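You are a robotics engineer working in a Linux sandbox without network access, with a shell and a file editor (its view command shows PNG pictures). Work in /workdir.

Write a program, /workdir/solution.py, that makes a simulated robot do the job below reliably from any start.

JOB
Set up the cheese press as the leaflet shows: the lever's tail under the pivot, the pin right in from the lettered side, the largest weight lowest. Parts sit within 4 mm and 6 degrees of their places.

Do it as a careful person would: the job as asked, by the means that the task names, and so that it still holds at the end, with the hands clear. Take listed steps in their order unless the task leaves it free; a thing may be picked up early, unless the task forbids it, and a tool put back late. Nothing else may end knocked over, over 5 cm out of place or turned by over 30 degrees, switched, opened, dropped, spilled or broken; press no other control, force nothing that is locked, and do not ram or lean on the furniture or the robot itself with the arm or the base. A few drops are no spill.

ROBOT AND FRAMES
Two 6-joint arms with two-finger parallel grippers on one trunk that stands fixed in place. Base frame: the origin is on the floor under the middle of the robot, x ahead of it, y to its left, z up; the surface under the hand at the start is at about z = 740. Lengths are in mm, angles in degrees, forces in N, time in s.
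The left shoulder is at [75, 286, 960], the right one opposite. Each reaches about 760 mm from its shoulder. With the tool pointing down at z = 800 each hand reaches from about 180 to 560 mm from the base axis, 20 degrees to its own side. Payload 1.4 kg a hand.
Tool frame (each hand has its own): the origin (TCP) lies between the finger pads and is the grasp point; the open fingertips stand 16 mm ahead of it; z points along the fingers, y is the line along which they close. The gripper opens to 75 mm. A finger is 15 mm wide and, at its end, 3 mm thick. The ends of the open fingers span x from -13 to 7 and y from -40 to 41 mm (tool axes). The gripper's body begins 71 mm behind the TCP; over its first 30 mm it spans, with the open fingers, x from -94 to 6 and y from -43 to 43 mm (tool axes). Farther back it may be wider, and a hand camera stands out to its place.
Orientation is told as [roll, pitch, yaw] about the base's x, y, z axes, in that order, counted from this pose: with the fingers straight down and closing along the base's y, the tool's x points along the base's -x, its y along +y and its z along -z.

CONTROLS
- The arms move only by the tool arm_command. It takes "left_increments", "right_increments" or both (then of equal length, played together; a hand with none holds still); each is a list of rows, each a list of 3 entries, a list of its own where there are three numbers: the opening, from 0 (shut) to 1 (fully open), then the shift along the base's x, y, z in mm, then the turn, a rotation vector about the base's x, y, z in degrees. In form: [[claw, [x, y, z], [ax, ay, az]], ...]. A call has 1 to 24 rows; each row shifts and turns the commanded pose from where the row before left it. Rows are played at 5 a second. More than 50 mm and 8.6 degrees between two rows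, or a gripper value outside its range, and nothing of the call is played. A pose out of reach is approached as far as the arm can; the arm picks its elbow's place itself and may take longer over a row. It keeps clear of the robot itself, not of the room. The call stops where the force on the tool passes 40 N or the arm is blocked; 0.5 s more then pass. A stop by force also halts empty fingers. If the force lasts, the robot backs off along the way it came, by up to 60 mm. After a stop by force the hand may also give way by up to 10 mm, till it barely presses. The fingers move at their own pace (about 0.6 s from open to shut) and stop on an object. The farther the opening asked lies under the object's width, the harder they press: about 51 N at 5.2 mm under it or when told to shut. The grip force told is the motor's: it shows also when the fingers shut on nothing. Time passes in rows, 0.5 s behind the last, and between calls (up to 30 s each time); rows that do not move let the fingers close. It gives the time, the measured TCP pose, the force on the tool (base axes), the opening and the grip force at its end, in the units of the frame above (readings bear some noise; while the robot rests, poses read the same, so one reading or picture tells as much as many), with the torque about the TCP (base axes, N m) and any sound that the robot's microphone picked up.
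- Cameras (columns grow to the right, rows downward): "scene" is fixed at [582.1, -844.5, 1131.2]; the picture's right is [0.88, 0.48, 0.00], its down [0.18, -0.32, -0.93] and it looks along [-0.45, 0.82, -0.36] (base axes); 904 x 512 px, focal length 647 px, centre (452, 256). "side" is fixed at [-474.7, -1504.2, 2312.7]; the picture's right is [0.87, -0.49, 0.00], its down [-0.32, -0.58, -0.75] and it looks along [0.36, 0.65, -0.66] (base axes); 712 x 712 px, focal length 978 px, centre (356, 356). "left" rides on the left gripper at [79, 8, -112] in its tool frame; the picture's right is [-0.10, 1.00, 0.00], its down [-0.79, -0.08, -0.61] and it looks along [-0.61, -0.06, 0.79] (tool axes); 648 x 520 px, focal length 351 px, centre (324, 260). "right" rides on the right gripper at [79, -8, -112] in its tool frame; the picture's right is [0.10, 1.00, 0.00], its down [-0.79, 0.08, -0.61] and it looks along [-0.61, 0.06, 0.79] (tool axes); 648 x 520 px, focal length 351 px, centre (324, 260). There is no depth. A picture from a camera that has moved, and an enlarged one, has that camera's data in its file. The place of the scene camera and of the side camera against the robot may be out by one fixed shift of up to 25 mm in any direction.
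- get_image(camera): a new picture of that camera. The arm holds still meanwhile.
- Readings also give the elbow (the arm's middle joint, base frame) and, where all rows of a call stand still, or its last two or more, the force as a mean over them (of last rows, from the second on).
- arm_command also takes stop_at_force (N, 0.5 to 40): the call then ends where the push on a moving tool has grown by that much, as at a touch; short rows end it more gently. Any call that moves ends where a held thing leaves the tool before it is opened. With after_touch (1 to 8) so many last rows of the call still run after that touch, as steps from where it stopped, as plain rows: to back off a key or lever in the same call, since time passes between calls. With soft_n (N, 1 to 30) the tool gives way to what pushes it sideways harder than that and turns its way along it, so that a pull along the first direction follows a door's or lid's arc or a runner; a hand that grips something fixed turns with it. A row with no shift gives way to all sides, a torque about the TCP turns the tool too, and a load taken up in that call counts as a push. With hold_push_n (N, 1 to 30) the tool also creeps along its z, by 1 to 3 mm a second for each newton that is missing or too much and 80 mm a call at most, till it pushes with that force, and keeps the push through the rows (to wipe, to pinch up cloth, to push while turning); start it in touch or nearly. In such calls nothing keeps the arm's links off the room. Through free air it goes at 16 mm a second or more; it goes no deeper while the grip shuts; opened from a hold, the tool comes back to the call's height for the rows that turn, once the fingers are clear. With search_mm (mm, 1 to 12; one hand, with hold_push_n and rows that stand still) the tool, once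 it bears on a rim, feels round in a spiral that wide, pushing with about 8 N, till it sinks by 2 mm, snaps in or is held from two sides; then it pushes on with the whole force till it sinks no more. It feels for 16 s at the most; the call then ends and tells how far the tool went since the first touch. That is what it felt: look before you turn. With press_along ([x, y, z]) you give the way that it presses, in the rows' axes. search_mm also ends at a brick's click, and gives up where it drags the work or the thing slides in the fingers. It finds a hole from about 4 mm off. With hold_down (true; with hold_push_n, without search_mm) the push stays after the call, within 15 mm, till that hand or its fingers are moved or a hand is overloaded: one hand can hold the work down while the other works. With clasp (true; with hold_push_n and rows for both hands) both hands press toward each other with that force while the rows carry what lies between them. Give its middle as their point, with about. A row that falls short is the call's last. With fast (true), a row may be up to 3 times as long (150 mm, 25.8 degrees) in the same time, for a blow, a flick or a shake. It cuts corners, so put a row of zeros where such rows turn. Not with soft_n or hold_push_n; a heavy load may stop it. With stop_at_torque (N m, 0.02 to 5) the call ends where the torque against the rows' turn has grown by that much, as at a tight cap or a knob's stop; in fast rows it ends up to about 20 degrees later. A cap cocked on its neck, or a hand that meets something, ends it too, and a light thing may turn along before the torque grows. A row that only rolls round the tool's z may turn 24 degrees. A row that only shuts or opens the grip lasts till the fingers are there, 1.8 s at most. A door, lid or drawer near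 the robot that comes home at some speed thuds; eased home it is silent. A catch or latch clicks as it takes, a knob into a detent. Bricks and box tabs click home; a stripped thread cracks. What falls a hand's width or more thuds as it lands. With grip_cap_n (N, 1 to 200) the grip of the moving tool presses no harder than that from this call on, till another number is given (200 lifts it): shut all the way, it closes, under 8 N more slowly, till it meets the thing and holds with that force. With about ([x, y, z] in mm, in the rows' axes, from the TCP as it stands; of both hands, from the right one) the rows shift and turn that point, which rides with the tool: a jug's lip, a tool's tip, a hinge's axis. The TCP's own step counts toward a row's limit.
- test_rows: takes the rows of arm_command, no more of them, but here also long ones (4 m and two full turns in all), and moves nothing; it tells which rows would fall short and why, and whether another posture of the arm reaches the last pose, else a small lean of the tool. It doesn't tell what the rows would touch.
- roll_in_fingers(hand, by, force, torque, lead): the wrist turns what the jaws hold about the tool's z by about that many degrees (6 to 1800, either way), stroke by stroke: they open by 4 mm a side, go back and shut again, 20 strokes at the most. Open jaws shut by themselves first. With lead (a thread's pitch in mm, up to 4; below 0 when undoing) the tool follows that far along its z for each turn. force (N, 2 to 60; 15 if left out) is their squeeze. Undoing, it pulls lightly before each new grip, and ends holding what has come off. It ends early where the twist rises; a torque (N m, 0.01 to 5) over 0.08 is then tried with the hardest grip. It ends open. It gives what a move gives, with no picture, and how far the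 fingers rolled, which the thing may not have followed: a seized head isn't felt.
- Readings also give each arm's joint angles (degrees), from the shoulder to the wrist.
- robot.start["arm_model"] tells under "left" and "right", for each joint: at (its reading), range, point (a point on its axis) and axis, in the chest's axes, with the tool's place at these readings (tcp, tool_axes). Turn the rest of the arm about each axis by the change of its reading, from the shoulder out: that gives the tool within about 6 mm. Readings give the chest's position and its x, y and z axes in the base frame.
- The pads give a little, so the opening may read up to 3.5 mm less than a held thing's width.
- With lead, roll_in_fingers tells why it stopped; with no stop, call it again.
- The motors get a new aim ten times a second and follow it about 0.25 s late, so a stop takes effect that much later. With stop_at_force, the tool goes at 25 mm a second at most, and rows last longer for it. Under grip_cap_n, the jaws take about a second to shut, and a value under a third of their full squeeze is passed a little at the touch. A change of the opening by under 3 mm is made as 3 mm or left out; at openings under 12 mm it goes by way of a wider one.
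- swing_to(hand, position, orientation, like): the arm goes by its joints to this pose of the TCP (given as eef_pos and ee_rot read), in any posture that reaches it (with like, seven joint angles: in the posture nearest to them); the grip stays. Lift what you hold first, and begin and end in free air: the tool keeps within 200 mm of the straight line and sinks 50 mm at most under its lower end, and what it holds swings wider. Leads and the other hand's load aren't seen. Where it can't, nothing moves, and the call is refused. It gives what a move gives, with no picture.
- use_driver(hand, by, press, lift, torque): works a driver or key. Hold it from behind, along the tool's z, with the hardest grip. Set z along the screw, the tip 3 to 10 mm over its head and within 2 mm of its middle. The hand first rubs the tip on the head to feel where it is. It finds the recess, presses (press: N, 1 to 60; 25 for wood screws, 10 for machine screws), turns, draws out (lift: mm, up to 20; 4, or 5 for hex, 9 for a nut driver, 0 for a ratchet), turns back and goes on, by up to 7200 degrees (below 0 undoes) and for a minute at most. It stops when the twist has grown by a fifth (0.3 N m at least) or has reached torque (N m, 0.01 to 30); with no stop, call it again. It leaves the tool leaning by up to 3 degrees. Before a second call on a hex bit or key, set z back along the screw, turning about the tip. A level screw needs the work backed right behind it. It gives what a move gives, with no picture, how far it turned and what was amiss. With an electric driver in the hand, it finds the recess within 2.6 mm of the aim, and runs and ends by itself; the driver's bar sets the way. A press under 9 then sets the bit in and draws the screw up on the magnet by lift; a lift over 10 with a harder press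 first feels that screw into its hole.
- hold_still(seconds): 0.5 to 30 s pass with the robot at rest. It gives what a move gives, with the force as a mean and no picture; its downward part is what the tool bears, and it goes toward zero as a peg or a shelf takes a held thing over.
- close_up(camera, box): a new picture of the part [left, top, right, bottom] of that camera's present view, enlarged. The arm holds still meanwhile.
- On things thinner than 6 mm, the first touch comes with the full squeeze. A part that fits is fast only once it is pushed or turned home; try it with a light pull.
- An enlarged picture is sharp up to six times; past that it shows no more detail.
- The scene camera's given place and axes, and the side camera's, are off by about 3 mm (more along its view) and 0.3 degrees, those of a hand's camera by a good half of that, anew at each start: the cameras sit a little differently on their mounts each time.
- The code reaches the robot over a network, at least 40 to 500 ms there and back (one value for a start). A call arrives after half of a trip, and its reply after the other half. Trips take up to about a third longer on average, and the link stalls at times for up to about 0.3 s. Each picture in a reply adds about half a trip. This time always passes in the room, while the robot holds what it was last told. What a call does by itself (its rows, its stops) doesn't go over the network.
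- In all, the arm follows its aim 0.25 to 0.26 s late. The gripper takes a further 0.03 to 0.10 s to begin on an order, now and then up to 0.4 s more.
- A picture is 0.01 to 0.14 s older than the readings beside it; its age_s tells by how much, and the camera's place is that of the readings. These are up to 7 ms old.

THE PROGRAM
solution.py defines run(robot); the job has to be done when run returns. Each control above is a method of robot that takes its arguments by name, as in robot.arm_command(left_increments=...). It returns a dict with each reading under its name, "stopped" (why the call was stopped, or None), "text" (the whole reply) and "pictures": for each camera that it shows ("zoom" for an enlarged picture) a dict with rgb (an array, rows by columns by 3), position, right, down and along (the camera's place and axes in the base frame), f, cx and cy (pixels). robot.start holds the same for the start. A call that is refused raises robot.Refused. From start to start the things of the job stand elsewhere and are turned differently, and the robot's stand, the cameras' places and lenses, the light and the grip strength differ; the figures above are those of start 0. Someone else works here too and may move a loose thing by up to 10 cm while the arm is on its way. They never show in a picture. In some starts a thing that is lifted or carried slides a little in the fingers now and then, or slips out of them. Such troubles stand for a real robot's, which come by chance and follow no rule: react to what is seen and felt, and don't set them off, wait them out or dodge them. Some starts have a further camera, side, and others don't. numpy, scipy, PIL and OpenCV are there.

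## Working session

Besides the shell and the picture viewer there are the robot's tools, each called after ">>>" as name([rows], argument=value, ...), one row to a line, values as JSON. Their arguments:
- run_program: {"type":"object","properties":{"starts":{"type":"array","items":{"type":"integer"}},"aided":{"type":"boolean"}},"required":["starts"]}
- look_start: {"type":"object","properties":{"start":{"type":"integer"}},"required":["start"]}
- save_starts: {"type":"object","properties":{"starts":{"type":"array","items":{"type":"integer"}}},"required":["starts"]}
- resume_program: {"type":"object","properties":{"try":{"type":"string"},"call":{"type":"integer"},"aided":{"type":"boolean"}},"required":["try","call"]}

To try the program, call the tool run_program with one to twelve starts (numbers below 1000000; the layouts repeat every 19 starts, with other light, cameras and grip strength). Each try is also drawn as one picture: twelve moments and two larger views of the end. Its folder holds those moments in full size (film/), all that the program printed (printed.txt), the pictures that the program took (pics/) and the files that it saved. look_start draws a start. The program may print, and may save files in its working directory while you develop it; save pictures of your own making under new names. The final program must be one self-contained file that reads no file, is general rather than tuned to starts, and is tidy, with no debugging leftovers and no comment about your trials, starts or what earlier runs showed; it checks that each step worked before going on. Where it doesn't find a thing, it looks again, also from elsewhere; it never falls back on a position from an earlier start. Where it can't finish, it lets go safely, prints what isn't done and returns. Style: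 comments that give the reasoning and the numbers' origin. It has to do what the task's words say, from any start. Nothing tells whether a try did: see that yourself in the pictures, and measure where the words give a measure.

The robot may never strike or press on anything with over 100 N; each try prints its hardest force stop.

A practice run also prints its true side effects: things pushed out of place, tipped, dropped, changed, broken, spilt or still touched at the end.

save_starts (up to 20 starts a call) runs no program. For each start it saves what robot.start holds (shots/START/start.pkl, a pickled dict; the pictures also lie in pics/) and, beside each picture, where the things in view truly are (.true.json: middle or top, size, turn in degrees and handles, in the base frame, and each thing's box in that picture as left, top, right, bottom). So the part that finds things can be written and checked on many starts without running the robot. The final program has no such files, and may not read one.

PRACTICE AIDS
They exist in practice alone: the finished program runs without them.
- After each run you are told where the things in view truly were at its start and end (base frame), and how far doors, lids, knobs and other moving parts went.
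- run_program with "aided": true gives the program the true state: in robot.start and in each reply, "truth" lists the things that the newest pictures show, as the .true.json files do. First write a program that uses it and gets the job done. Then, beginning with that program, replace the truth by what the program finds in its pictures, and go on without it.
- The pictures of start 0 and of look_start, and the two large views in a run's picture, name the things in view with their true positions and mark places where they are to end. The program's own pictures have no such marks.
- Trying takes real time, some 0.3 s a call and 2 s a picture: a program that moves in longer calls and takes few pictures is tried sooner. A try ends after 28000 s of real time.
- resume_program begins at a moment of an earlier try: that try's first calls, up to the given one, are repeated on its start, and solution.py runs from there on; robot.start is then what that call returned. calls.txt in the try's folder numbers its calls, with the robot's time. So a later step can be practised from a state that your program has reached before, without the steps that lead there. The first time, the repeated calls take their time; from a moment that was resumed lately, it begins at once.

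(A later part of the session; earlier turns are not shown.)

```bash
cd /workdir; cat src/j_job.py
```

```text
# ----------------------------------------------------------------------------------------- the job

class Job:
    # Tool poses (x, y, z, lean, yaw) from which the left hand sees its half of the table; the right hand
    # takes their mirror images.  They pass over the press's post and short of the leaflet.
    LOOKOUTS = [(330, 300, 1020, 15, 0), (400, 440, 1005, 0, -75), (440, 290, 1000, 0, -90), (400, 150, 1000, 0, -100)]
    PARKING = (260, 430, 1000, 0, 0)
    TROUBLES = 10   # so many things may go wrong with one part before the job is given up
    JAMS = 7        # so often a part is led to the same hole in one go
    FRICTION = 4.5  # by so much the aim can turn back before the joints follow
    # How a held part may slip from one picture to the next: most easily by pivoting between the pads.
    SLIP = spread([0.3, 0.2, 0.3], [0.25, 0.6, 0.25])
    # How far a touch may move a part in the press against the one below: a third of its play.
    PLAY = {**dict.fromkeys(ORDER, spread([0.4, 0.4, 0.05], [0.1, 0.1, 0.4])),
            'plunger': spread([0.3, 0.3, 0.5], [0.7, 0.7, 1.0]), 'lever': spread([0.3, 0.3, 0.15], [0.5, 0.7, 1.0])}

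    def __init__(self, robot):
        self.robot, self.world = robot, World(robot.start)
        self.planner = Planner(self.world)
        self.arms = {hand: Arm(robot, self.world, hand) for hand in HANDS}
        self.parked, self.lost, self.done = set(), set(), []
        self.hand = 'left'      # the hand at work
        self.part = None        # the part that it is busy with
        self.held = None        # its grip, if it holds the part
        self.close = False      # whether it is down among the things
        self.lead = ORIGIN      # how far its aim has run ahead of the part since that last moved freely
        self.view = None        # the last picture
        self.mends = 8          # how often parts may still be put right that were in their places once

    @property
    def arm(self):
        return self.arms[self.hand]

    # Getting about

    @staticmethod
    def lookout(hand, x, y, z, lean, yaw):
        return frame([x, HANDS[hand] * y, z], rot(HANDS[hand] * yaw * Z) @ rot(-lean * Y) @ DOWN)

    def park(self, hand):
        if hand not in self.parked:
            way = self.planner.way(hand, self.lookout(hand, *self.PARKING), 75)
            self.arms[hand].opening = 75
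            self.arms[hand].travel(way)
            self.parked.add(hand)

    def go_to(self, hand, tool, opening, load=None, short=0):
        """Travel to a tool pose, or stop so far short of it, with the other arm out of the way."""
        for other in HANDS.keys() - {hand}:
            self.park(other)
        self.hand = hand
        self.parked.discard(hand)
        way = self.planner.way(hand, tool, opening, load)
        while short and len(way) > 1 and norm(self.world.flange(hand, way[-1])[:3, 3] - tool[:3, 3]) < short:
            back = way[-2] - way[-1]
            way = way[:-1] if norm(back) < 2 else np.vstack([way[:-1], way[-1] + unit(back)])
        self.arm.opening = 0 if load else opening
        self.arm.travel(way)

    # Looking

    def picture(self, camera):
        self.view = View(camera, self.robot.get_image(camera=camera)['pictures'][camera], self.world.posture)
        return self.view

    def survey(self):
        """Look over the table with both hands, and find everything on it."""
        world, views = self.world, {hand: [] for hand in HANDS}
        for hand in reversed(HANDS):
            for lookout in self.LOOKOUTS:
                self.go_to(hand, self.lookout(hand, *lookout), 75)
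                views[hand].append(self.picture(hand))
                world.support(self.view, hand, 0)   # the fingers tell how the camera sits
        self.park('left')
        left, right = views['left'] + views['right'], views['right'] + views['left']
        scene, now = self.picture('scene'), world.posture
        # Large plain things come first and put the arms right.  The leaflet covers its own drawings of the small
        # parts, and the boards tell where those lie.
        stages = [((8, 3), [('mold', right), ('follower', right), ('pan', left), ('plate', left), ('lever', left)]),
                  ((0.5, 0.1), [('base', right[3::-1] + left[:4]), ('right board', right[:4]), ('left board', left[:4]),
                                ('leaflet', right + [scene])]),
                  ((2, 2), [(name, right) for name in (*WEIGHTS, 'pin', 'plunger', 'holder')])]
        halves, area = {'right board': ((120, -640), (760, 0)), 'left board': ((120, 0), (760, 640))}, EVERYWHERE
        for doubt, wanted in stages:
            for name, pictures in wanted:
                if not world.find(name, pictures, searches(name, doubt, halves.get(name, area))):
                    self.lost.add(name)
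            for view in right + [scene]:
                world.study(view)
            if 'right board' in world.mean:
                board = apply(world.pose('right board'), SHAPES['right board'].skin)[:, :2]
                area = board.min(0) - 30, board.max(0) + 30
        world.assume(now)
        self.planner.fixtures += [(shape, world.pose(name)) for name, shape in RESTS.items() if name in world.mean]

    def look(self, name=None):
        """Take a picture with the hand at work; gives the fits.  The named part may have shifted a little."""
        if name:
            self.world.loosen(name, spread(0.3, 0.3))
        return self.world.study(self.picture(self.hand))

    def zoom(self, camera, point, reach):
        """Take an enlarged picture that reaches so far to either side of a point; gives the fits."""
        whole = self.robot.start['pictures'][camera]
        point = apply(inv(self.world.pose(camera + ' camera')), point)
        size, scale = np.array(whole['rgb'].shape[1::-1]), whole['f'] / max(point[2], 1)
        half = size * np.clip(reach * scale / size[0], 1 / 12, 1 / 2)
        centre = np.clip(point[:2] * scale + [whole['cx'], whole['cy']], half, size - half)
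        reply = self.robot.close_up(camera=camera, box=np.r_[centre - half, centre + half].round().astype(int).tolist())
        self.view = View(camera, reply['pictures']['zoom'], self.world.posture)
        return self.world.study(self.view)

    def glance(self, name):
        """Look at a thing and its surroundings with the scene camera, which sees them from another side."""
        return self.zoom('scene', apply(self.world.pose(name), SHAPES[name].middle), SHAPES[name].radius + 110)

    def seen(self, fits, name, doubt=spread(6, 8), about=None):
        """Whether the last picture shows the thing, if need be somewhat off its place."""
        if name in fits and fits[name].taken:
            return True
        twin = self.world.copy()
        twin.loosen(name, doubt, about)
        if not twin.support(self.view, name, 0.1):
            return False
        vars(self.world).update(vars(twin))
        return True

    def sees(self, name):
        """Whether a part is about where it was, by the hand's camera or else by the scene camera."""
        middle, reach = apply(self.world.pose(name), SHAPES[name].middle), SHAPES[name].radius + 30
        return (self.seen(self.look(name), name) or self.seen(self.zoom(self.hand, middle, reach), name, spread(1, 1))
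                or self.seen(self.glance(name), name, spread(1, 1)))

    def searches_near(self, name):
        """Someone may move a thing by 100 mm.  One that was dropped may also lie on the press, up to its top."""
        place = self.world.pose(name)[:2, 3]
        if name == 'base':
            return searches(name, (0.5, 0.1), (place - 130, place + 130))
        found, axis = searches(name, (3, 4), (place - 150, place + 150)), self.world.pose('base')[:2, 3]
        if norm(place - axis) < 130:
            top = max([0] + [self.world.pose(part)[2, 3] + SHAPES[part].skin[:, 2].max() - TABLE for part in self.done])
            for level in np.arange(top, 30, -25):
                found += searches(name, (12, 6), (axis - 60, axis + 60), level)
        return found

    def locate(self, name):
        """Find a thing anew: near its last place from where the hand is, then from the lookouts, then anywhere."""
        world, known = self.world, name in self.world.mean
        near = self.searches_near(name) if known else []
        place = world.pose(name)[:3, 3] if known else np.array([400, 0, TABLE])

        def aside(entry):
            camera = self.lookout(entry[0], *entry[1]) @ world.mean[entry[0] + ' camera']
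            return -unit(apply(inv(camera), place))[2] + 0.3 * (entry[0] != self.hand)

        views = []
        for hand, lookout in [(self.hand, None)] + sorted(((hand, pose) for hand in HANDS for pose in self.LOOKOUTS), key=aside):
            if lookout:
                self.go_to(hand, self.lookout(hand, *lookout), 75)
            self.look()
            views.insert(0, self.view)
            if len(views) < 5 and world.find(name, views, near, world.SURE / (1 + len(views)), 1):
                break
        else:
            if not world.find(name, views, searches(name, (0.5, 0.1) if name == 'base' else (3, 4))):
                raise Failure(f'the {name} is nowhere to be seen')
        self.lost.discard(name)

    def lose(self, name, why):
        self.lost.add(name)
        raise Failure(f'the {name} {why}')

    # Leading a held part

    def tool_for(self, name, pose):
        """Where the tool has to be for the part that it holds to have this pose."""
        return pose @ inv(self.world.relative(name, self.hand)[0])

    def miss(self, name, stop):
        """The shift of the stop's point and the turn that would bring the part there, in the stop's axes."""
        return difference(inv(stop.pose) @ self.world.pose(name) @ frame(stop.point), frame(stop.point))

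    def excess(self, name, stop):
        """By how much the part is farther from a stop than it may be; to be past it is no fault."""
        miss = self.miss(name, stop)
        shift = miss[:3] - max(0, miss[:3] @ stop.out) * stop.out
        return max(*(abs(shift) - stop.slack), norm(miss[3:]) - 2.5)

    def station(self, name):
        """The number of the stop on its way home at which a part is; 0 if it is not in the press."""
        route = route_home(self.world, name, turn_now(self.world, name))
        gaps = [norm(self.miss(name, stop)) for stop in route]
        return np.argmin(gaps) if min(gaps) < 15 else 0

    def shake(self, name):
        """Allow for what a touch may have done to the parts in the press other than this one."""
        world = self.world
        for part in self.done:
            if part != name:
                world.loosen(part, self.PLAY[part])
        if 'lever' in self.done and name != 'lever':
            # However the plunger moves, the lever's tail stays in the slot and under the pivot.
            tail = np.array([[0, 1, 0, 0, 0, np.radians(PIVOT[0])], [0, 0, 1, 0, -np.radians(PIVOT[0]), 0]])
            world.update('lever', 'base', frame((PIN_HEIGHT - 12) * Z), tail, np.array([0, 0.6]), np.eye(2) * 0.7 ** 2)
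        if 'lever' in self.done and 'pin' not in self.lost:
            # A pin in both cheeks lies along their holes.  That tells its distance from a camera, and so its depth.
            pin = world.relative('pin', 'plunger')[0]
            if norm(pin[:3, 3] - HOLE) < 33:
                lean = np.degrees(np.cross(pin[:3, 0], Y * np.sign(pin[1, 0])))
                along = frame(HOLE + pin[1, 3] * Y, rot(lean) @ pin[:3, :3])
                world.constrain('pin', 'plunger', along, [0.6, 90, 0.6], [1.3, 90, 1.3])

    def watch(self, name, touch=False, point=ORIGIN):
        """Look at the held part, and at a point of it more closely if it is one of the small parts; gives the fits."""
        world = self.world
        world.loosen(name, self.SLIP * (4 if touch else 1), PAD)
        if touch:
            self.shake(name)
        whole = fits = self.look()
        if name == 'pin':   # of which the whole picture shows too little
            fits = self.zoom(self.hand, apply(world.pose(name), point), 60)
        if not self.seen(fits, name, 10 ** 2 * self.SLIP, PAD):
            self.seen(fits, name, 25 ** 2 * self.SLIP, PAD)
        if self.close and name in ('plunger', 'lever', *WEIGHTS):
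            self.zoom(self.hand, apply(world.pose(name), point), 60)
        return whole

    def step(self, name, stop, least=0, most=np.inf):
        """Move the held part towards a stop, advancing by no less and no more than so much.

        The joints stick and slip, so small corrections overshoot: they are made only in part.
        """
        change = self.miss(name, stop)
        ahead = -change[:3] @ stop.out
        across = change[:3] + ahead * stop.out
        change[:3] = across - unit(across) * min(0.3 * norm(across), 0.5) - np.clip(ahead, least, most) * stop.out
        change[3:] -= unit(change[3:]) * min(norm(change[3:]), 0.4)
        now = inv(stop.pose) @ self.world.pose(name) @ frame(stop.point)
        aim = stop.pose @ nudged(now, change)
        self.arm.glide(self.tool_for(name, aim @ frame(-stop.point)))
        self.watch(name, stop.tight or least < 0, stop.point)
        self.lead = self.lead + aim[:3, 3] - apply(self.world.pose(name), stop.point)

    def relax(self):
        """Take back the aim's lead, with which the arm presses like a spring, as far as friction does not hold it."""
        spring = self.lead - drawn(ORIGIN, self.lead, self.FRICTION)
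        if norm(spring) > 1.5:
            self.lead = self.lead - spring
            self.arm.send([np.r_[-spring / 3, ORIGIN]] * 3)

    def freed(self):
        """The part has moved freely.  If that was upwards, the aim has to cross the friction again on the way down."""
        self.lead = np.clip(self.lead[2], 0, self.FRICTION) * Z

    def reach(self, name, aim):
        """Bring the held part to the stop that aim() gives; False if something holds it up.

        Each mm of lead presses with 2.5 N from above, and with a fraction of that from the side.  The force
        readings bear up to 7 N of friction, so they are only a last guard.  In a hole, only the depth has to be met.
        """
        for tries in range(5):
            self.step(name, aim(), most=3 if tries and aim().tight else np.inf)
            if norm(self.arm.force * [0.6, 0.6, 1]) > 14:
                return False
            if self.excess(name, aim()) < 0 or aim().tight and norm(self.lead * [0.3, 0.3, 1]) > 5.5:
                break
        stop = aim()
        return self.excess(name, stop._replace(slack=np.maximum(stop.slack, LOOSE * stop.tight * (stop.out == 0)))) < 1.5

    def retreat(self, name, route, index, first):
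        """Lead the held part back from before one stop to an earlier one.  If it sticks, it can be left there."""
        self.relax()
        for back in range(index - 1, first - 1, -1):
            for tries in range(4):
                if self.miss(name, route()[back])[:3] @ route()[back].out < 2.5:
                    break
                self.step(name, route()[back], least=-np.inf)
            else:
                if route()[back].tight:
                    self.let_go(name, SUPPORTS[name])
                    raise Failure(f'the {name} sticks')
        self.freed()

    def cramped(self, name, stops):
        """Whether the part has slid so far in the fingers that the hand would strike something at these stops."""
        grip = self.held._replace(pose=self.world.relative(self.hand, name)[0])
        if norm(difference(self.held.pose, grip.pose)) < 5:
            return False
        poses = thinned(np.array([stop.pose for stop in stops]), 4)
        return np.isinf(self.planner.handling(self.hand, name, poses[None], [grip], opening_to_leave)).any()

    def feed(self, name, route, index=1):
        """Lead the held part through the stops of route(), which follows what the pictures show.

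        Where it is held up, it goes back and tries again, ever farther to one side or another.  Just short
        of its seat it is better let go: then it lines itself up, and can be pushed on with a new grip.
        """
        tight, jams, aside = [stop.tight for stop in route()], 0, ORIGIN

        def aim():
            stop, *onward = route()[index:]
            if onward and self.cramped(name, [stop, *onward]):
                raise Failure(f'the {name} has slid in the fingers')
            return stop._replace(pose=stop.pose @ frame(aside * (stop.out == 0)))

        while index < len(tight):
            if self.reach(name, aim) or index == len(tight) - 1:
                if tight[index]:
                    aside = ORIGIN
                else:
                    self.freed()
                if tight[index + 1:index + 3] == [False, True]:
                    self.glance(name)
                index += 1
                continue
            jams += 1
            if jams == self.JAMS:
                raise Failure(f'the {name} does not go in')
            aside = 0.35 * (jams - 1) * np.cos(2.4 * jams + np.array([0, np.pi / 2, 0]))
            gate = max(i for i in range(1, index + 1) if not tight[i])
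            first = gate if gate == 1 or tight[gate - 1] else gate - 1
            self.retreat(name, route, index, first)
            index = first

    # The steps with one part

    def take(self, name, whim):
        """Go to a part, steering by sight, and grip it."""
        world, self.part = self.world, name
        plan = self.planner.choose(name, whim=whim)
        grip, opening = plan.grip, opening_to_take(plan.grip.width)
        world.relabel(name, plan.likeness)
        self.go_to(plan.hand, backed(world.pose(name) @ grip.pose, HOVER), opening)
        for distance, down in ((22, False), (0, False), (0, True), (0, True)):
            if not self.sees(name) and not down:     # between the fingers it may well be hidden
                self.lose(name, 'is not where it was')
            tool = backed(world.pose(name) @ grip.pose, distance)
            if norm(world.pose(self.hand)[:3, 3] - tool[:3, 3]) < 1.5:
                break
            self.close = True
            self.arm.glide(tool)
        width = self.arm.grip(0)
        if abs(width - grip.width + 1) > 5:
            self.arm.grip(opening)
            raise Failure(f'the fingers missed the {name}')
        self.held, self.arm.gripped, self.lead = grip, width, ORIGIN
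        world.attach(name, self.hand)
        world.loosen(name, spread([1, 1.5, 1], [2.5, 2, 2.5]), PAD)

    def bring(self, name, home):
        """Carry the held part to its place, or to where it is to be put down, and let go."""
        world = self.world
        self.held = grip = self.held._replace(pose=world.relative(self.hand, name)[0])
        plan = self.planner.choose(name, (self.hand, grip), home)

        def route():
            return route_home(world, name, plan.pose) if plan.home else route_down(plan.pose)

        if plan.home:
            # Before going down to the press, see that nobody has moved it.
            self.go_to(self.hand, self.tool_for(name, route()[0].pose), grip.width, name, 110)
            if not self.seen(self.watch(name), 'base', spread(3, 1)) and not self.seen(self.glance('base'), 'base', spread(3, 1)):
                self.lose('base', 'has moved')
        self.go_to(self.hand, self.tool_for(name, route()[0].pose), grip.width, name)
        self.close, self.lead = True, ORIGIN
        self.watch(name, point=route()[0].point)
        if plan.home and name == 'pin' and self.mends and fault(world, 'lever') > 1.6:
            # Only now is the lever seen from its side.  The pin would miss its hole, and has to wait.
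            self.back_off(name)
            return self.bring(name, home=False)
        self.feed(name, route)
        self.let_go(name, SUPPORTS[name] if plan.home else None)

    def push_on(self, name):
        """Lead home a held part that is in the press already, after easing it back if it is free to go."""
        self.watch(name, touch=True)
        index, route = self.station(name), partial(route_home, self.world, name, turn_now(self.world, name))
        if trapped(self.world, name):
            last = len(route()) - 1
            if name == 'lever':
                self.retreat(name, route, last, last - 1)
                self.reach(name, lambda: route()[last - 1])
                self.freed()
            self.feed(name, route, last)
        elif index:
            self.retreat(name, route, index, index - 1)
            self.feed(name, route, max(index - 1, 1))
        else:
            return
        self.let_go(name, SUPPORTS[name])

    def let_go(self, name, support):
        self.relax()
        width, self.held = self.held.width, None
        self.world.attach(name, support)
        self.world.loosen(name, spread(0.8, 1.5))
        self.arm.grip(opening_to_leave(width))
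        if support:
            self.shake(name)

    def back_off(self, name):
        """Bring the hand into free air, with the part if it holds it, and see where the part is."""
        world = self.world
        if self.held and not self.arm.holds():
            self.held, self.arm.gripped = None, 0.0
            world.attach(name, None)
            self.lost.add(name)
        if not self.close:
            return
        if self.held and trapped(world, name):
            self.let_go(name, SUPPORTS[name])
        if self.held and self.station(name):
            self.retreat(name, partial(route_home, world, name, turn_now(world, name)), self.station(name) + 1, 1)
        self.close = False
        tools = np.array([backed(world.pose(self.hand), rise) for rise in (HOVER, 30, 15, 0)])
        self.arm.glide(tools[np.isfinite(self.planner.strain(self.hand, tools)[0]).argmax()])
        if self.held:
            self.watch(name)
        elif name not in self.lost:
            near = self.seen(self.look(name), name)
            if not self.seen(self.glance(name), name, spread(0, 0) if near else spread(6, 8)) and not near:
                self.lose(name, 'is not where it was left')
            if name == 'pin' and trapped(world, 'lever'):
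                self.gauge_pin()

    def gauge_pin(self):
        """How deep the pin sits shows only from across it, which is not how the hand that brought it sees it."""
        vantage = self.planner.vantage(self.hand)
        if vantage:
            self.go_to(*vantage, 38)
            self.world.loosen('pin', spread(2.5 * Y, 0))
            self.look()
            self.zoom(self.hand, self.world.pose('pin')[:3, 3], 50)

    def install(self, name, limit=1.0):
        """Take a part to its place.  Whatever goes wrong, go on from what is then seen and felt.

        The limit of its fault is well within the job's, and widens a little with each new grip.
        """
        world, self.part, troubles, takes, fits = self.world, name, 0, 0, 0
        while troubles < self.TROUBLES and takes < self.TROUBLES:
            try:
                self.back_off(self.part)
                for thing in ('base', name):
                    if thing in self.lost:
                        self.locate(thing)
                if self.held:
                    fits += 1
                    self.bring(self.part, home=fits < 3)
                elif fault(world, name) < limit + 0.1 * max(takes - 1, 0):
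                    return self.accept(name)
                else:
                    if not self.station(name):
                        self.mend(ORDER[:ORDER.index(name)])
                    takes, fits = takes + 1, 0
                    self.take(name, whim=max(0, takes - 2))
                    if self.station(name) or trapped(world, name):
                        self.push_on(name)
            except Failure as trouble:
                troubles, self.close, self.lead = troubles + 1, True, ORIGIN
                print(f'{name}: {trouble}')
        raise Failure(f'the {name} would not go to its place')

    def mend(self, parts):
        """Put right what later steps have pushed out of line; if that fails, it is not tried again.

        A pinned plunger is moved by way of the lever, which comes last because pushing the pin may swing it.
        Under the weights, the lever is only moved if it comes near the job's limit itself.
        """
        for part in ('pin', 'lever') if trapped(self.world, 'lever') else ('plunger', 'lever'):
            limit = 1.9 if part == 'lever' and 'large weight' in self.done else 1.3
            if part in parts and self.mends and (part in self.lost or fault(self.world, part) > limit):
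                mends, self.mends = self.mends, 0
                self.install(part, limit - 0.15)
                self.mends = mends - 1

    def accept(self, name):
        """A part in the stack stands level on the one below and within its gap, which sharpens the belief."""
        world = self.world
        world.attach(name, SUPPORTS[name])
        if name in STACK:
            below, height, _, gap = STACK[name]
            rise = height - (STACK[below][1] if below in STACK else 0)
            seat = frame(rise * Z, yaw_of(world.mean[name]) * Z)
            world.constrain(name, below, seat, [0.6 * gap, 0.6 * gap, 0.3], [0.3, 0.3, 90])
        if name not in self.done:
            self.done.append(name)

    def work(self):
        for name in ORDER:
            if name not in self.done:
                self.install(name)
        self.mend(ORDER)

    def withdraw(self):
        """Put down a part that is still held, if need be on what lies under it, and bring the hands clear."""
        for attempt in range(4):
            try:
                if self.held and attempt > 1:
                    self.arm.lower()
                    self.let_go(self.part, None)
                self.back_off(self.part)
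                if self.held:
                    self.bring(self.part, home=False)
                    self.back_off(self.part)
                for hand in HANDS:
                    self.park(hand)
                return
            except Failure as trouble:
                print(f'Clearing the hands: {trouble}')

    def undone(self):
        """The parts that a last look does not find in their places."""
        if self.done:
            self.glance('mold' if 'mold' in self.done else 'base')
        return [name for name in ORDER if name not in self.done or name in self.lost or fault(self.world, name) > 2]


def run(robot):
    job = Job(robot)
    try:
        job.survey()
        job.work()
    except Failure as trouble:
        print(f'Giving up: {trouble}')
    job.withdraw()
    undone = job.undone()
    print(f'Not done: {", ".join(undone)}' if undone else 'The cheese press is set up.')
```

```bash
cd /workdir; cat src/g_press.py src/h_planner.py
```

```text
# --------------------------------------------------------------------------- grips and places of the parts

ORDER = ('pan', 'plate', 'mold', 'follower', 'plunger', 'lever', 'pin', *WEIGHTS)     # the leaflet's steps
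# The stack on the press's axis: what a part sits in, the height of its foot over the table, how deep it
# goes in, and the gap round it.
STACK = {'pan': ('base', 22, 9, 1.0), 'plate': ('pan', 26.5, 14, 1.5), 'mold': ('plate', 31.6, 15.5, 1.3),
         'follower': ('mold', 76.4, 23.5, 1.0), 'plunger': ('follower', 88.7, 24, 0.5)}
PIVOT = np.array([-83.0, 0, 0])     # under the pivot, in the base's axes
AXIS = np.array([1.0, 0, 0])        # the stack is kept a little away from the post, to which the lever pushes it
HOLE = np.array([0, 0, 62.0])       # the middle of the plunger's holes, in its axes
PIN_HEIGHT = STACK['plunger'][1] + HOLE[2]
PAD = np.array([-2.0, 0, 9])        # the middle of the finger pads, in the tool's axes
TIPS = np.array([[5.3, 0, 15.8], [-5.6, 0, 15.8]])
EYE = np.array([79, 0, -112])       # about where the hand's camera rides, from the task
HOVER = 48.0                        # from so far the fingertips clear the top of any part by 10 mm

SUPPORTS = {**{name: STACK[name][0] for name in STACK}, 'lever': 'plunger', 'pin': 'plunger', **dict.fromkeys(WEIGHTS, 'lever')}

Grip = namedtuple('Grip', 'pose width cost firm')   # the tool's pose in the part's axes; firm enough to fit it by?


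def pinches(place, closing, width, cost=0.0, leans=(-25, -15, 0, 12, 22, 30, 37, 43, 48, 55), firm=True):
    """Grips whose fingertips come down to a place: either way round, and leaning more or less to reach far."""
    grips = []
    for y in (closing, -closing):
        for lean in leans:
            axes = np.transpose([np.cross(y, -Z), y, -Z]) @ rot(-lean * Y)
            depth = ((TIPS - PAD) @ axes[2]).min()
            grips.append(Grip(frame(place - depth * Z - axes @ PAD, axes), width, cost + (lean / 40) ** 2, firm))
    return grips


def sighted(name, grips, height):
    """The grips, with a cost where the camera comes so near the part, or so low, that it sees it badly."""
    eyes = np.array([apply(grip.pose, EYE) for grip in grips])
    lacks = np.c_[55 - SHAPES[name].distance(eyes), height - eyes[:, 2]].clip(0)
    return [grip._replace(cost=grip.cost + lack @ lack / 15 ** 2) for grip, lack in zip(grips, lacks)]


# Wide parts are taken by their wall.  The lever balances near x = 55, and the pin must be held far back
# on its head if the fingers are not to meet the plunger first.  Past 37 degrees its head hides its shank.
GRIPS = {'pan': pinches([0, 60.6, 6.5], Y, 3.2), 'plate': pinches([0, 49.5, 10], Y, 3),
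         'mold': pinches([0, 44.85, 52], Y, 3.7), 'follower': pinches([0, 0, 18], Y, 40),
         'plunger': pinches([0, 0, 48], Y, 34) + pinches([0, 0, 40], X, 28, 0.7),
         'lever': [grip for x in range(40, 116, 15)
                   for grip in sighted('lever', pinches([x, 0, 10], Y, 16, ((x - 55) / 35) ** 2), 45)],
         'pin': [grip._replace(firm=abs(grip.pose[2, 0]) < np.sin(np.radians(38))) for x in (-11, -13, -15, -17)
                 for grip in sighted('pin', pinches([x, 0, -6], Y, 20.8, ((x + 11) / 7) ** 2), 72)],
         **{name: pinches([0, 0, 2.5], Y, 2 * radius) for name, radius in WEIGHTS.items()}}
# A part that has fallen over is taken with the hand leaning one way, and stands once it leans the other way.
# The lever then has only its spike to offer.
RIGHTING = (-55, -48, -42, 62, 70)
GRIPS['mold'] += pinches([0, 44.85, 52], Y, 3.7, 0, RIGHTING)
GRIPS['plunger'] += pinches([0, 0, 48], Y, 34, 0, RIGHTING) + pinches([0, 0, 40], X, 28, 0.7, RIGHTING)
GRIPS['lever'] += pinches([SPIKE, 0, 42], X, 8, 4, (55, *RIGHTING), False)
# Poses of the tool, in the base's axes, from which its camera looks across the pin at the pin's head.
VANTAGES = pinches([0, -17, PIN_HEIGHT + 65], Y, 20) + pinches([0, -17, PIN_HEIGHT + 65], X, 20, 1, (-15, 0, 12, 22))


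def opening_to_take(width):
    return min(75, width + 18)


def opening_to_leave(width):
    """A finger outside the plate's wall has only 4 mm of room in the pan."""
    return min(75, width + (6 if width < 10 else 12))


def backed(tools, distance):
    """Tool poses drawn back from a grip: upwards, as far as the plane between the fingers allows."""
    y, z = tools[..., :3, 1], tools[..., :3, 2]
    tools = tools.copy()
    tools[..., :3, 3] += distance * unit(Z - y * y[..., 2:] - 0.05 * z)
    return tools


def likenesses(name):
    """Turns after which a part looks the same."""
    if name == 'pin':
        return hinge(np.zeros(3), X, np.arange(0, 360, 60))
    return spin(np.arange(0, 360, 15 if name in ROUND else 180 if name == 'plunger' else 360))


def liberties(name):
    """Turns that do not matter once a part is in its place, and what each costs."""
    if name == 'pin':
        rolls = np.arange(-45, 46, 15)
        return hinge(np.zeros(3), X, rolls), abs(rolls) / 15
    return likenesses(name), np.zeros(len(likenesses(name)))


# A part passes its stops in turn, moving against `out`.  It leaves one when its leading point is within the
# slack along each of the stop's axes.  At a tight stop it may be in touch, and must not be pushed for long.
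Stop = namedtuple('Stop', 'pose point out slack tight')
LOOSE = 4.0     # slack in a direction in which the part is guided anyway


def approach(seat, depth, gap, point=ORIGIN, out=Z):
    """Stops on a straight way to the mouth of a hole of this depth, with this gap across.

    The steps shrink towards the mouth, which gives the arm's error time to die down.
    """
    gate = 0.55 + 0.4 * np.asarray(gap)
    return [Stop(seat @ frame((depth + distance) * out), point, out, np.where(out, along, gate + more), False)
            for distance, more, along in ((20, 7, 8), (11, 2.5, 3), (6, 1, 2.5), (2.5, 0, 1.6))]


def entry(seat, depth, point=ORIGIN, out=Z):
    """Stops within the hole, so close that a jam brings no more than some 20 N; the last lies 1 mm too deep."""
    return [Stop(seat @ frame(distance * out), point, out, np.where(out, 2.4, LOOSE), True)
            for distance in spaced(depth - 6, -1, 9)]


def drawn(place, target, most):
    """The place moved towards a target, by so much at the most."""
    return place + unit(target - place) * min(norm(target - place), most)


def route_stack(world, name):
    """A part goes in on the axis of the one below.  Then it is drawn to the press's, or the gaps would add up."""
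    below, height, depth, gap = STACK[name]
    place = world.relative(below, 'base')[0][:3, 3] * [1, 1, 0]
    mouth, inside, seat = (world.pose('base') @ frame(drawn(place, AXIS, most) + Z * height)
                           for most in (0.2 * gap, 2.5, np.inf))
    last = Stop(seat @ frame(-Z), HOLE * (name == 'plunger'), Z, np.array([1.3, 1.3, 2.4]), True)
    return [*approach(mouth, depth, gap), *entry(inside, depth)[:-1], last]


def spike_seat(world, name):
    """The collar is 26 high, and each weight 14."""
    return world.pose('lever') @ frame([SPIKE, 0, 26 + 14 * list(WEIGHTS).index(name)])


def route_weight(world, name):
    """Once it is on the spike, a weight draws the lever, and with it the whole stack, to the middle of the press."""
    seat, depth = spike_seat(world, name), 48 - 14 * list(WEIGHTS).index(name)
    pull = apply(inv(seat) @ world.pose('base'), AXIS + [SPIKE, 0, PIN_HEIGHT + 62 - depth]) * [1, 1, 0]
    stops = entry(seat @ frame(Z + drawn(ORIGIN, pull, 2.5)), depth - 1)
    if name == 'large weight':
        stops[-2] = stops[-2]._replace(slack=np.array([1.3, 1.3, 2.4]))
    return approach(seat, depth, 2.0) + stops


def fork_of(world):
    """The middle of the plunger's holes as a pose in the base's axes, with x pointing away from the post."""
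    plunger = world.relative('plunger', 'base')[0]
    return plunger @ frame(HOLE, 180 * (plunger[0, 0] < 0) * Z)


def trapped(world, name):
    """Whether a part can no longer be lifted out: the lever holds the plunger down, and the pin holds the lever."""
    return world.parent.get({'plunger': 'lever', 'lever': 'pin'}.get(name)) == 'plunger'


def swung(place):
    """The pose of the lever's hole at this place, with the tail in its slot."""
    return frame(place, angle_about(Z, X, place - PIVOT) * Z)


def route_lever(world, name):
    """The lever drops into the fork with its tail short of the post, and draws the fork to the middle of the press.

    Raised by 7 mm and dipping by 7 degrees, it then slides under the pivot with over 4 mm to spare above and
    below, so it does not drag the plunger along.  At last it levels out with the holes in line.
    A pinned plunger only tilts at first, so the lever has to go past the middle to draw the follower there.
    """
    fork = fork_of(world)
    place = 0.7 * AXIS[0] if trapped(world, name) else np.clip(fork[0, 3], -0.3, 2.6)     # the slot ends at -1
    level = frame([place, 0, PIN_HEIGHT])

    def lever(hole, shift, dip):
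        return world.pose('base') @ hole @ frame(shift, -dip * Y) @ frame(-12 * Z)

    above = lever(frame(fork[:3, 3], yaw_of(fork) * Z), [35, 0, 11], 0)
    sinking = [entry(between(above, lever(level, [35, 0, 11], 0), share), 15, -35 * X)[index]
               for index, share in enumerate((0.2, 0.6, 1))]
    sinking[-1] = sinking[-1]._replace(slack=np.array([LOOSE, 1.0, 2.4]))
    slot, tail, middle = lever(level, [3, 0, 7], 7), np.array([-97, 0, 12]), np.array([70, 0, 12])
    past = np.clip(1.5 * (AXIS - world.relative('follower', 'base')[0][:3, 3]), [-1, -2, 0], [3.5, 2, 0])
    past = level @ swung(past * trapped(world, name))
    return [*approach(above, 15, [8, 0.7, 0], -35 * X), *sinking,
            *approach(slot, 24, [0, 1, 4], tail, X)[2:], *entry(slot, 24, tail, X),
            Stop(lever(past, 2.5 * Z, 2), middle, Z, np.array([0.8, 1.2, 2.0]), False),
            Stop(lever(level, -Z, 0), middle, Z, np.array([1.1, 1.3, 2.4]), True)]


def route_pin(world, name):
    """The pin is aimed at the plunger's hole.

    Inside, the light plunger follows the pin wherever that strays, so the aim then lies half way to where
    the lever's hole is when all stands level.  The head only just meets the fork, which would give way.
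    """
    fork, tip = fork_of(world), 42 * X
    place = np.array([np.clip(world.relative('lever', 'base')[0][0, 3], -0.5, 2), fork[1, 3], PIN_HEIGHT])
    mouth, seat = (world.pose('base') @ between(fork, swung(place), share) @ frame(-17 * Y, 90 * Z) for share in (0.2, 0.5))
    last = Stop(seat @ frame(X), tip, -X, np.array([2.6, LOOSE, LOOSE]), True)
    return [*approach(mouth, 42, 1.5, tip, -X), *entry(seat, 42, tip, -X)[:-1], last]


def route_home(world, name, turn=UPRIGHT):
    """The stops by which a part goes to its place as the press stands now, turned by one of its liberties."""
    route = {'lever': route_lever, 'pin': route_pin}.get(name, route_stack if name in STACK else route_weight)
    return [stop._replace(pose=stop.pose @ turn) for stop in route(world, name)]


def turn_now(world, name):
    """The liberty that is nearest to the way in which a part is turned at present."""
    turns = liberties(name)[0]
    return turns[norm(rotvec(inv(route_home(world, name)[-1].pose @ turns) @ world.pose(name))).argmin()]


def route_down(spot):
    """The stops by which a part is put down in the open."""
    return [Stop(raised(spot, height), ORIGIN, Z, np.array([8, 8, slack]), height < 0)
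            for height, slack in ((25, 8), (5, 3), (-1, 2.0))]


def fault(world, name):
    """How far a part is from its place; under 1, it is well within the 4 mm and 6 degrees that the job allows.

    The pin's taper finds the lever's hole from 3 mm off, so lever and plunger must be nearer along the lever.
    Across it, the spike strays 1.7 times as far as the middle of the lever.  A pinned lever answers for the
    stack too, which nothing else can move any more.
    """
    stop = route_home(world, name)[-1]
    seat = stop.pose @ frame((stop.slack @ abs(stop.out) - 1.3) * stop.out)
    if name in WEIGHTS:
        seat = spike_seat(world, name)
    pose = inv(seat) @ world.pose(name)
    allowed = {'plunger': (1.9, 3, 3), 'lever': (1.7, 1.8, 4), 'pin': (1.8, 3.3, 3.3)}.get(name, (3.3, 3.3, 3))
    shift = (apply(pose, stop.point) - stop.point) / allowed
    axes = [2] if name in ROUND else [0] if name == 'pin' else [0, 2]
    turn = np.degrees(np.arccos(min(1, *abs(pose[axes, axes]))))
    stack = 1.45 * fault(world, 'follower') if name == 'lever' and trapped(world, name) else 0
    return max(norm(shift[:2]), abs(shift[2]), turn / 4.5, stack)
# ---------------------------------------------------------------------------------------- planning

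# A part goes home, turned by `pose`, or it is put down at `pose` to be taken again in another grip.
Plan = namedtuple('Plan', 'cost hand grip likeness home pose')


class Planner:
    """Chooses hands, grips and ways.  A cost of 1 is a slight drawback; one of 4 is near the limit."""
    REGRIP = 7.0    # the cost of putting a part down on the way
    WIDE = 20.0     # room wanted in passing: the arm's error, and the corners that it cuts

    def __init__(self, world):
        self.world, self.fixtures = world, [(TRUNK, world.chest)]
        self.random = np.random.default_rng(0)

    def obstacles(self, skip):
        return self.fixtures + [(SHAPES[name], self.world.pose(name)) for name in self.world.things() if name != skip]

    @staticmethod
    def gaps(balls, obstacles):
        """Room round each ball (..., 4), told up to 30 mm."""
        centres, radii = balls[..., :3].reshape(-1, 3), balls[..., 3].ravel()
        gaps = np.minimum(centres[:, 2] - TABLE - radii, 30)
        for shape, pose in obstacles:
            near = norm(centres - apply(pose, shape.middle)) < shape.radius + radii + 30
            if near.any():
                gaps[near] = np.minimum(gaps[near], shape.distance(apply(inv(pose), centres[near])) - radii[near])
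        return gaps.reshape(balls.shape[:-1])

    def body(self, hand, joints, carried):
        """The arm's balls, with those that its tool carries, at these joint readings."""
        world, chain = self.world, self.world.chains[hand]
        true = world.bent(hand, joints)
        balls = np.concatenate([chain.balls(true), np.broadcast_to(carried, true.shape[:-1] + carried.shape)], -2)
        balls[..., -len(carried):, :3] = apply(chain.tool(true), carried[:, :3])
        balls[..., :3] = apply(world.mean[hand + ' root'], balls[..., :3])
        return balls

    def strain(self, hand, tools):
        """The cost of holding the tool at these poses, for the joints' limits and the arm's reach."""
        joints, spare = self.world.joints_for(hand, tools)
        freedom = self.world.chains[hand].freedom(joints)
        cost = ((15 - freedom).clip(0) / 7) ** 2 + ((35 - spare).clip(0) / 16) ** 2
        return np.where((freedom < 2.5) | (spare < 4), np.inf, cost), joints

    def handling(self, hand, name, routes, grips, opening):
        """The cost of each route (r, s, 4, 4) of a part in each grip, with the move to or from its last pose."""
        costs, obstacles = np.full((len(routes), len(grips)), np.inf), self.obstacles(name)
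        for index, grip in enumerate(grips):
            tools = routes @ grip.pose
            strain, joints = self.strain(hand, np.concatenate([tools, backed(tools[:, -1:], HOVER)], 1))
            able = np.isfinite(strain).all(1)
            if able.any():
                carried = hand_balls(opening(grip.width), HANDS[hand])
                if opening is opening_to_leave:
                    shut = hand_balls(grip.width, HANDS[hand])
                    carried = np.vstack([carried, shut[shut[:, 2] > -40]])
                # The camera has to see past the beam, which is drawn too large.
                sight = np.linspace(EYE, TIPS[0], 8)
                carried = np.vstack([carried, np.insert(sight, 3, -15, -1)])
                balls = self.body(hand, joints[able], carried)
                gaps = self.gaps(balls, obstacles)
                if opening is opening_to_take:
                    own = SHAPES[name].distance(apply(grip.pose, carried[:, :3])) - carried[:, 3]
                    gaps[..., -len(own):] = np.minimum(gaps[..., -len(own):], own + 5)
                # The fingertips are steered by sight; the farther a part is from them, the more room it needs.
                far = norm(balls[0, 0, :, :3] - apply(tools[able][0, 0], TIPS[0]))
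                wanted, least = np.minimum(0.15 * far - 1, self.WIDE), np.minimum(0.04 * far - 2, 5)
                lack = ((wanted - gaps) / (wanted - least)).max((1, 2)).clip(0)
                costs[able, index] = np.where(lack > 1, np.inf, 4 * lack ** 2 + strain[able].max(1))
        return costs

    def spots(self, name):
        """Poses in which a part can stand firmly on the boards or on the table between them."""
        world, shape = self.world, SHAPES[name]
        covered = np.vstack([apply(world.pose(floor), SHAPES[floor].skin) for floor in FLOORS if floor in world.mean])
        low, high = covered.min(0) + 25, covered.max(0) - 25
        places = np.stack(np.meshgrid(spaced(low[0], high[0], 35), spaced(low[1], high[1], 35), 0), -1).reshape(-1, 3)
        places[:, 2] = world.floor(places)
        level = world.floor(places[:, None] + circle(min(shape.radius, 45), 0, 15)) == places[:, 2:]
        rests = spin(np.arange(0, 360, 20)) @ frame(-np.r_[shape.middle[:2], shape.skin[:, 2].min()])
        poses = np.array([frame(place) @ rest for place in places[level.all(1)] for rest in rests])
        # Raised by 15 mm, a part is still within 12 mm of any block that it would stand on or touch.
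        skin = apply(poses, thinned(shape.skin, 120)) + 15 * Z
        bounds = ConvexHull(covered[:, :2]).equations
        within = (skin[..., :2] @ bounds[:, :2].T + bounds[:, 2]).max((1, 2)) < -5
        return poses[within & (self.gaps(np.insert(skin, 3, 0, -1), self.obstacles(name)).min(1) > 12)]

    def choose(self, name, holder=None, home=True, whim=0):
        """The best way on for a part that lies about, or that a hand holds in a grip (hand, grip).

        With a whim, costs are changed by chance, so that what has failed is not simply repeated.
        """
        world, grips, like = self.world, GRIPS[name], likenesses(name)
        starts = {}     # for each hand: grips, their costs at the start, and the likenesses that give those
        if holder:
            starts[holder[0]] = [holder[1]], np.zeros(1), like[:1]
        for hand in () if holder else HANDS:
            costs = self.handling(hand, name, (world.pose(name) @ like)[:, None], grips, opening_to_take)
            costs += whim * self.random.random(costs.shape) + whim * self.random.random(len(grips))
            starts[hand] = grips, costs.min(0) + [grip.cost for grip in grips], like[costs.argmin(0)]

        def best(routes, extras, poses, home):
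            plans = [Plan(np.inf, *[None] * 5)]
            for hand, (grips, costs, likes) in starts.items():
                able = np.flatnonzero(np.isfinite(costs) & [grip.firm or not home for grip in grips])
                totals = self.handling(hand, name, routes, [grips[i] for i in able], opening_to_leave)
                totals += costs[able] + extras[:, None]
                if totals.size:
                    route, grip = np.unravel_index(totals.argmin(), totals.shape)
                    plans.append(Plan(totals.min(), hand, grips[able[grip]], likes[able[grip]], home, poses[route]))
            return min(plans, key=lambda plan: plan.cost)

        plans = []
        if home:
            turns, extras = liberties(name)
            routes = thinned(np.array([stop.pose for stop in route_home(world, name)]), 4) @ turns[:, None]
            plans.append(best(routes, extras, turns, True))
        if not home or plans[0].cost > self.REGRIP:
            spots = self.spots(name)[:, None]
            onward = np.full(len(spots), np.inf if home else 0)
            for hand in HANDS if home else ():
                ends = (self.handling(hand, name, routes, grips, opening_to_leave) + extras[:, None]).min(0)
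                able = np.flatnonzero(np.isfinite(ends) & [grip.firm for grip in grips])
                again = self.handling(hand, name, spots, [grips[i] for i in able], opening_to_take)
                totals = again + ends[able] + [grips[i].cost for i in able]
                onward = np.minimum(onward, totals.min(1, initial=np.inf))
            spots, onward = spots[np.isfinite(onward)], onward[np.isfinite(onward)]
            way = norm(spots[:, 0, :3, 3] - world.pose(name)[:3, 3]) / 1000
            plans.append(best(spots, onward + way + self.REGRIP, spots[:, 0], False))
        plan = min(plans, key=lambda plan: plan.cost)
        if not np.isfinite(plan.cost):
            raise Failure(f'no hand can reach the {name} and bring it on')
        return plan

    def vantage(self, busy):
        """A hand, rather the busy one, and a pose of its tool from which to look across the pin; None without one."""
        base = self.world.pose('base')
        options = [(cost + grip.cost + (hand != busy), hand, base @ grip.pose) for hand in HANDS
                   for cost, grip in zip(self.handling(hand, 'base', base[None, None], VANTAGES, opening_to_take)[0], VANTAGES)]
        cost, *choice = min(options, key=lambda option: option[0])
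        return choice if np.isfinite(cost) else None

    def way(self, hand, tool, opening, load=None):
        """Joint readings by way of which the tool comes to a pose: the lowest clear ones, or the least tight."""
        world, chain = self.world, self.world.chains[hand]
        other = next(name for name in HANDS if name != hand)
        parked = self.body(other, world.posture[other][0], hand_balls(75, HANDS[other]))
        trunk, *obstacles = self.obstacles(load) + [(Balls(parked), frame())]
        carried = np.vstack([hand_balls(width, HANDS[hand]) for width in {opening, round(world.posture[hand][1])}])
        if load:
            skin = apply(world.relative(load, hand)[0], thinned(SHAPES[load].skin, 150))
            carried = np.vstack([carried, np.insert(skin, 3, 0, -1)])
        tools = np.array([world.pose(hand), tool])

        def gaps(balls):
            """The load, made of balls without a radius, need not keep the guard's distance from the trunk."""
            return np.minimum(self.gaps(balls, obstacles), self.gaps(balls, [trunk]) + 20 * (balls[..., 3] == 0))

        def lifted(pose, pull, height):
            """Joint readings for the pose at a height, leaning outwards if it is hard to reach there."""
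            pose = frame([pull, 0, height - pose[2, 3]]) @ pose
            leans = np.arange(0, 41, 5)
            axis = unit(np.cross(pose[:3, 3] - chain.points[0], Z))
            strain, joints = self.strain(hand, hinge(pose[:3, 3], axis, leans) @ pose)
            return joints[(strain + (leans / 20) ** 2).argmin()] if np.isfinite(strain).any() else None

        def lack(way):
            """How much room is missing at the tightest place.  Near either end a ball needs no more than it has there."""
            joints = np.vstack([np.linspace(a, b, 2 + int(abs(b - a).max() / 2)) for a, b in zip(way, way[1:])])
            balls = self.body(hand, joints, carried)
            wanted = (end_gaps[:, None] - 2 + 0.3 * (norm(balls[..., :3] - end_balls[:, None, :, :3]) - 40).clip(0)).min(0)
            return (np.minimum(wanted, self.WIDE) - gaps(balls)).max()

        def ways():
            """Straight there, then over ever greater heights, then with the best corners so far moved at random."""
            yield ends
            top = tools[:, 2, 3].max()
            for pull in (0, -50, 50):
                for height in np.arange(top, max(top + 70, 1040), 22):
                    ups = [lifted(pose, pull, height) for pose in tools]
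                    if all(up is not None for up in ups):
                        yield np.array([ends[0], *ups, ends[1]])
            for tries in range(300):
                if least < 2 + tries / 30:
                    return
                way = best.copy() if len(best) > 2 else np.linspace(*ends, 4)
                way[1 + tries % 2] += self.random.normal(size=6) * self.random.choice([2, 4, 8])
                if np.isfinite(self.strain(hand, world.flange(hand, way[1:-1].clip(chain.low, chain.high)))[0]).all():
                    yield way

        ends = np.array([world.posture[hand][0], world.joints_for(hand, tool)[0].clip(chain.low + 2, chain.high - 2)])
        end_balls = self.body(hand, ends, carried)
        end_gaps, best, least = gaps(end_balls), None, np.inf
        for way in ways():
            missing = lack(way)
            if missing < least - 0.5:
                best, least = way, missing
            if least < 1:
                break
        if least > 0.75 * self.WIDE:
            raise Failure(f'the {hand} arm has no clear way')
        return best
```

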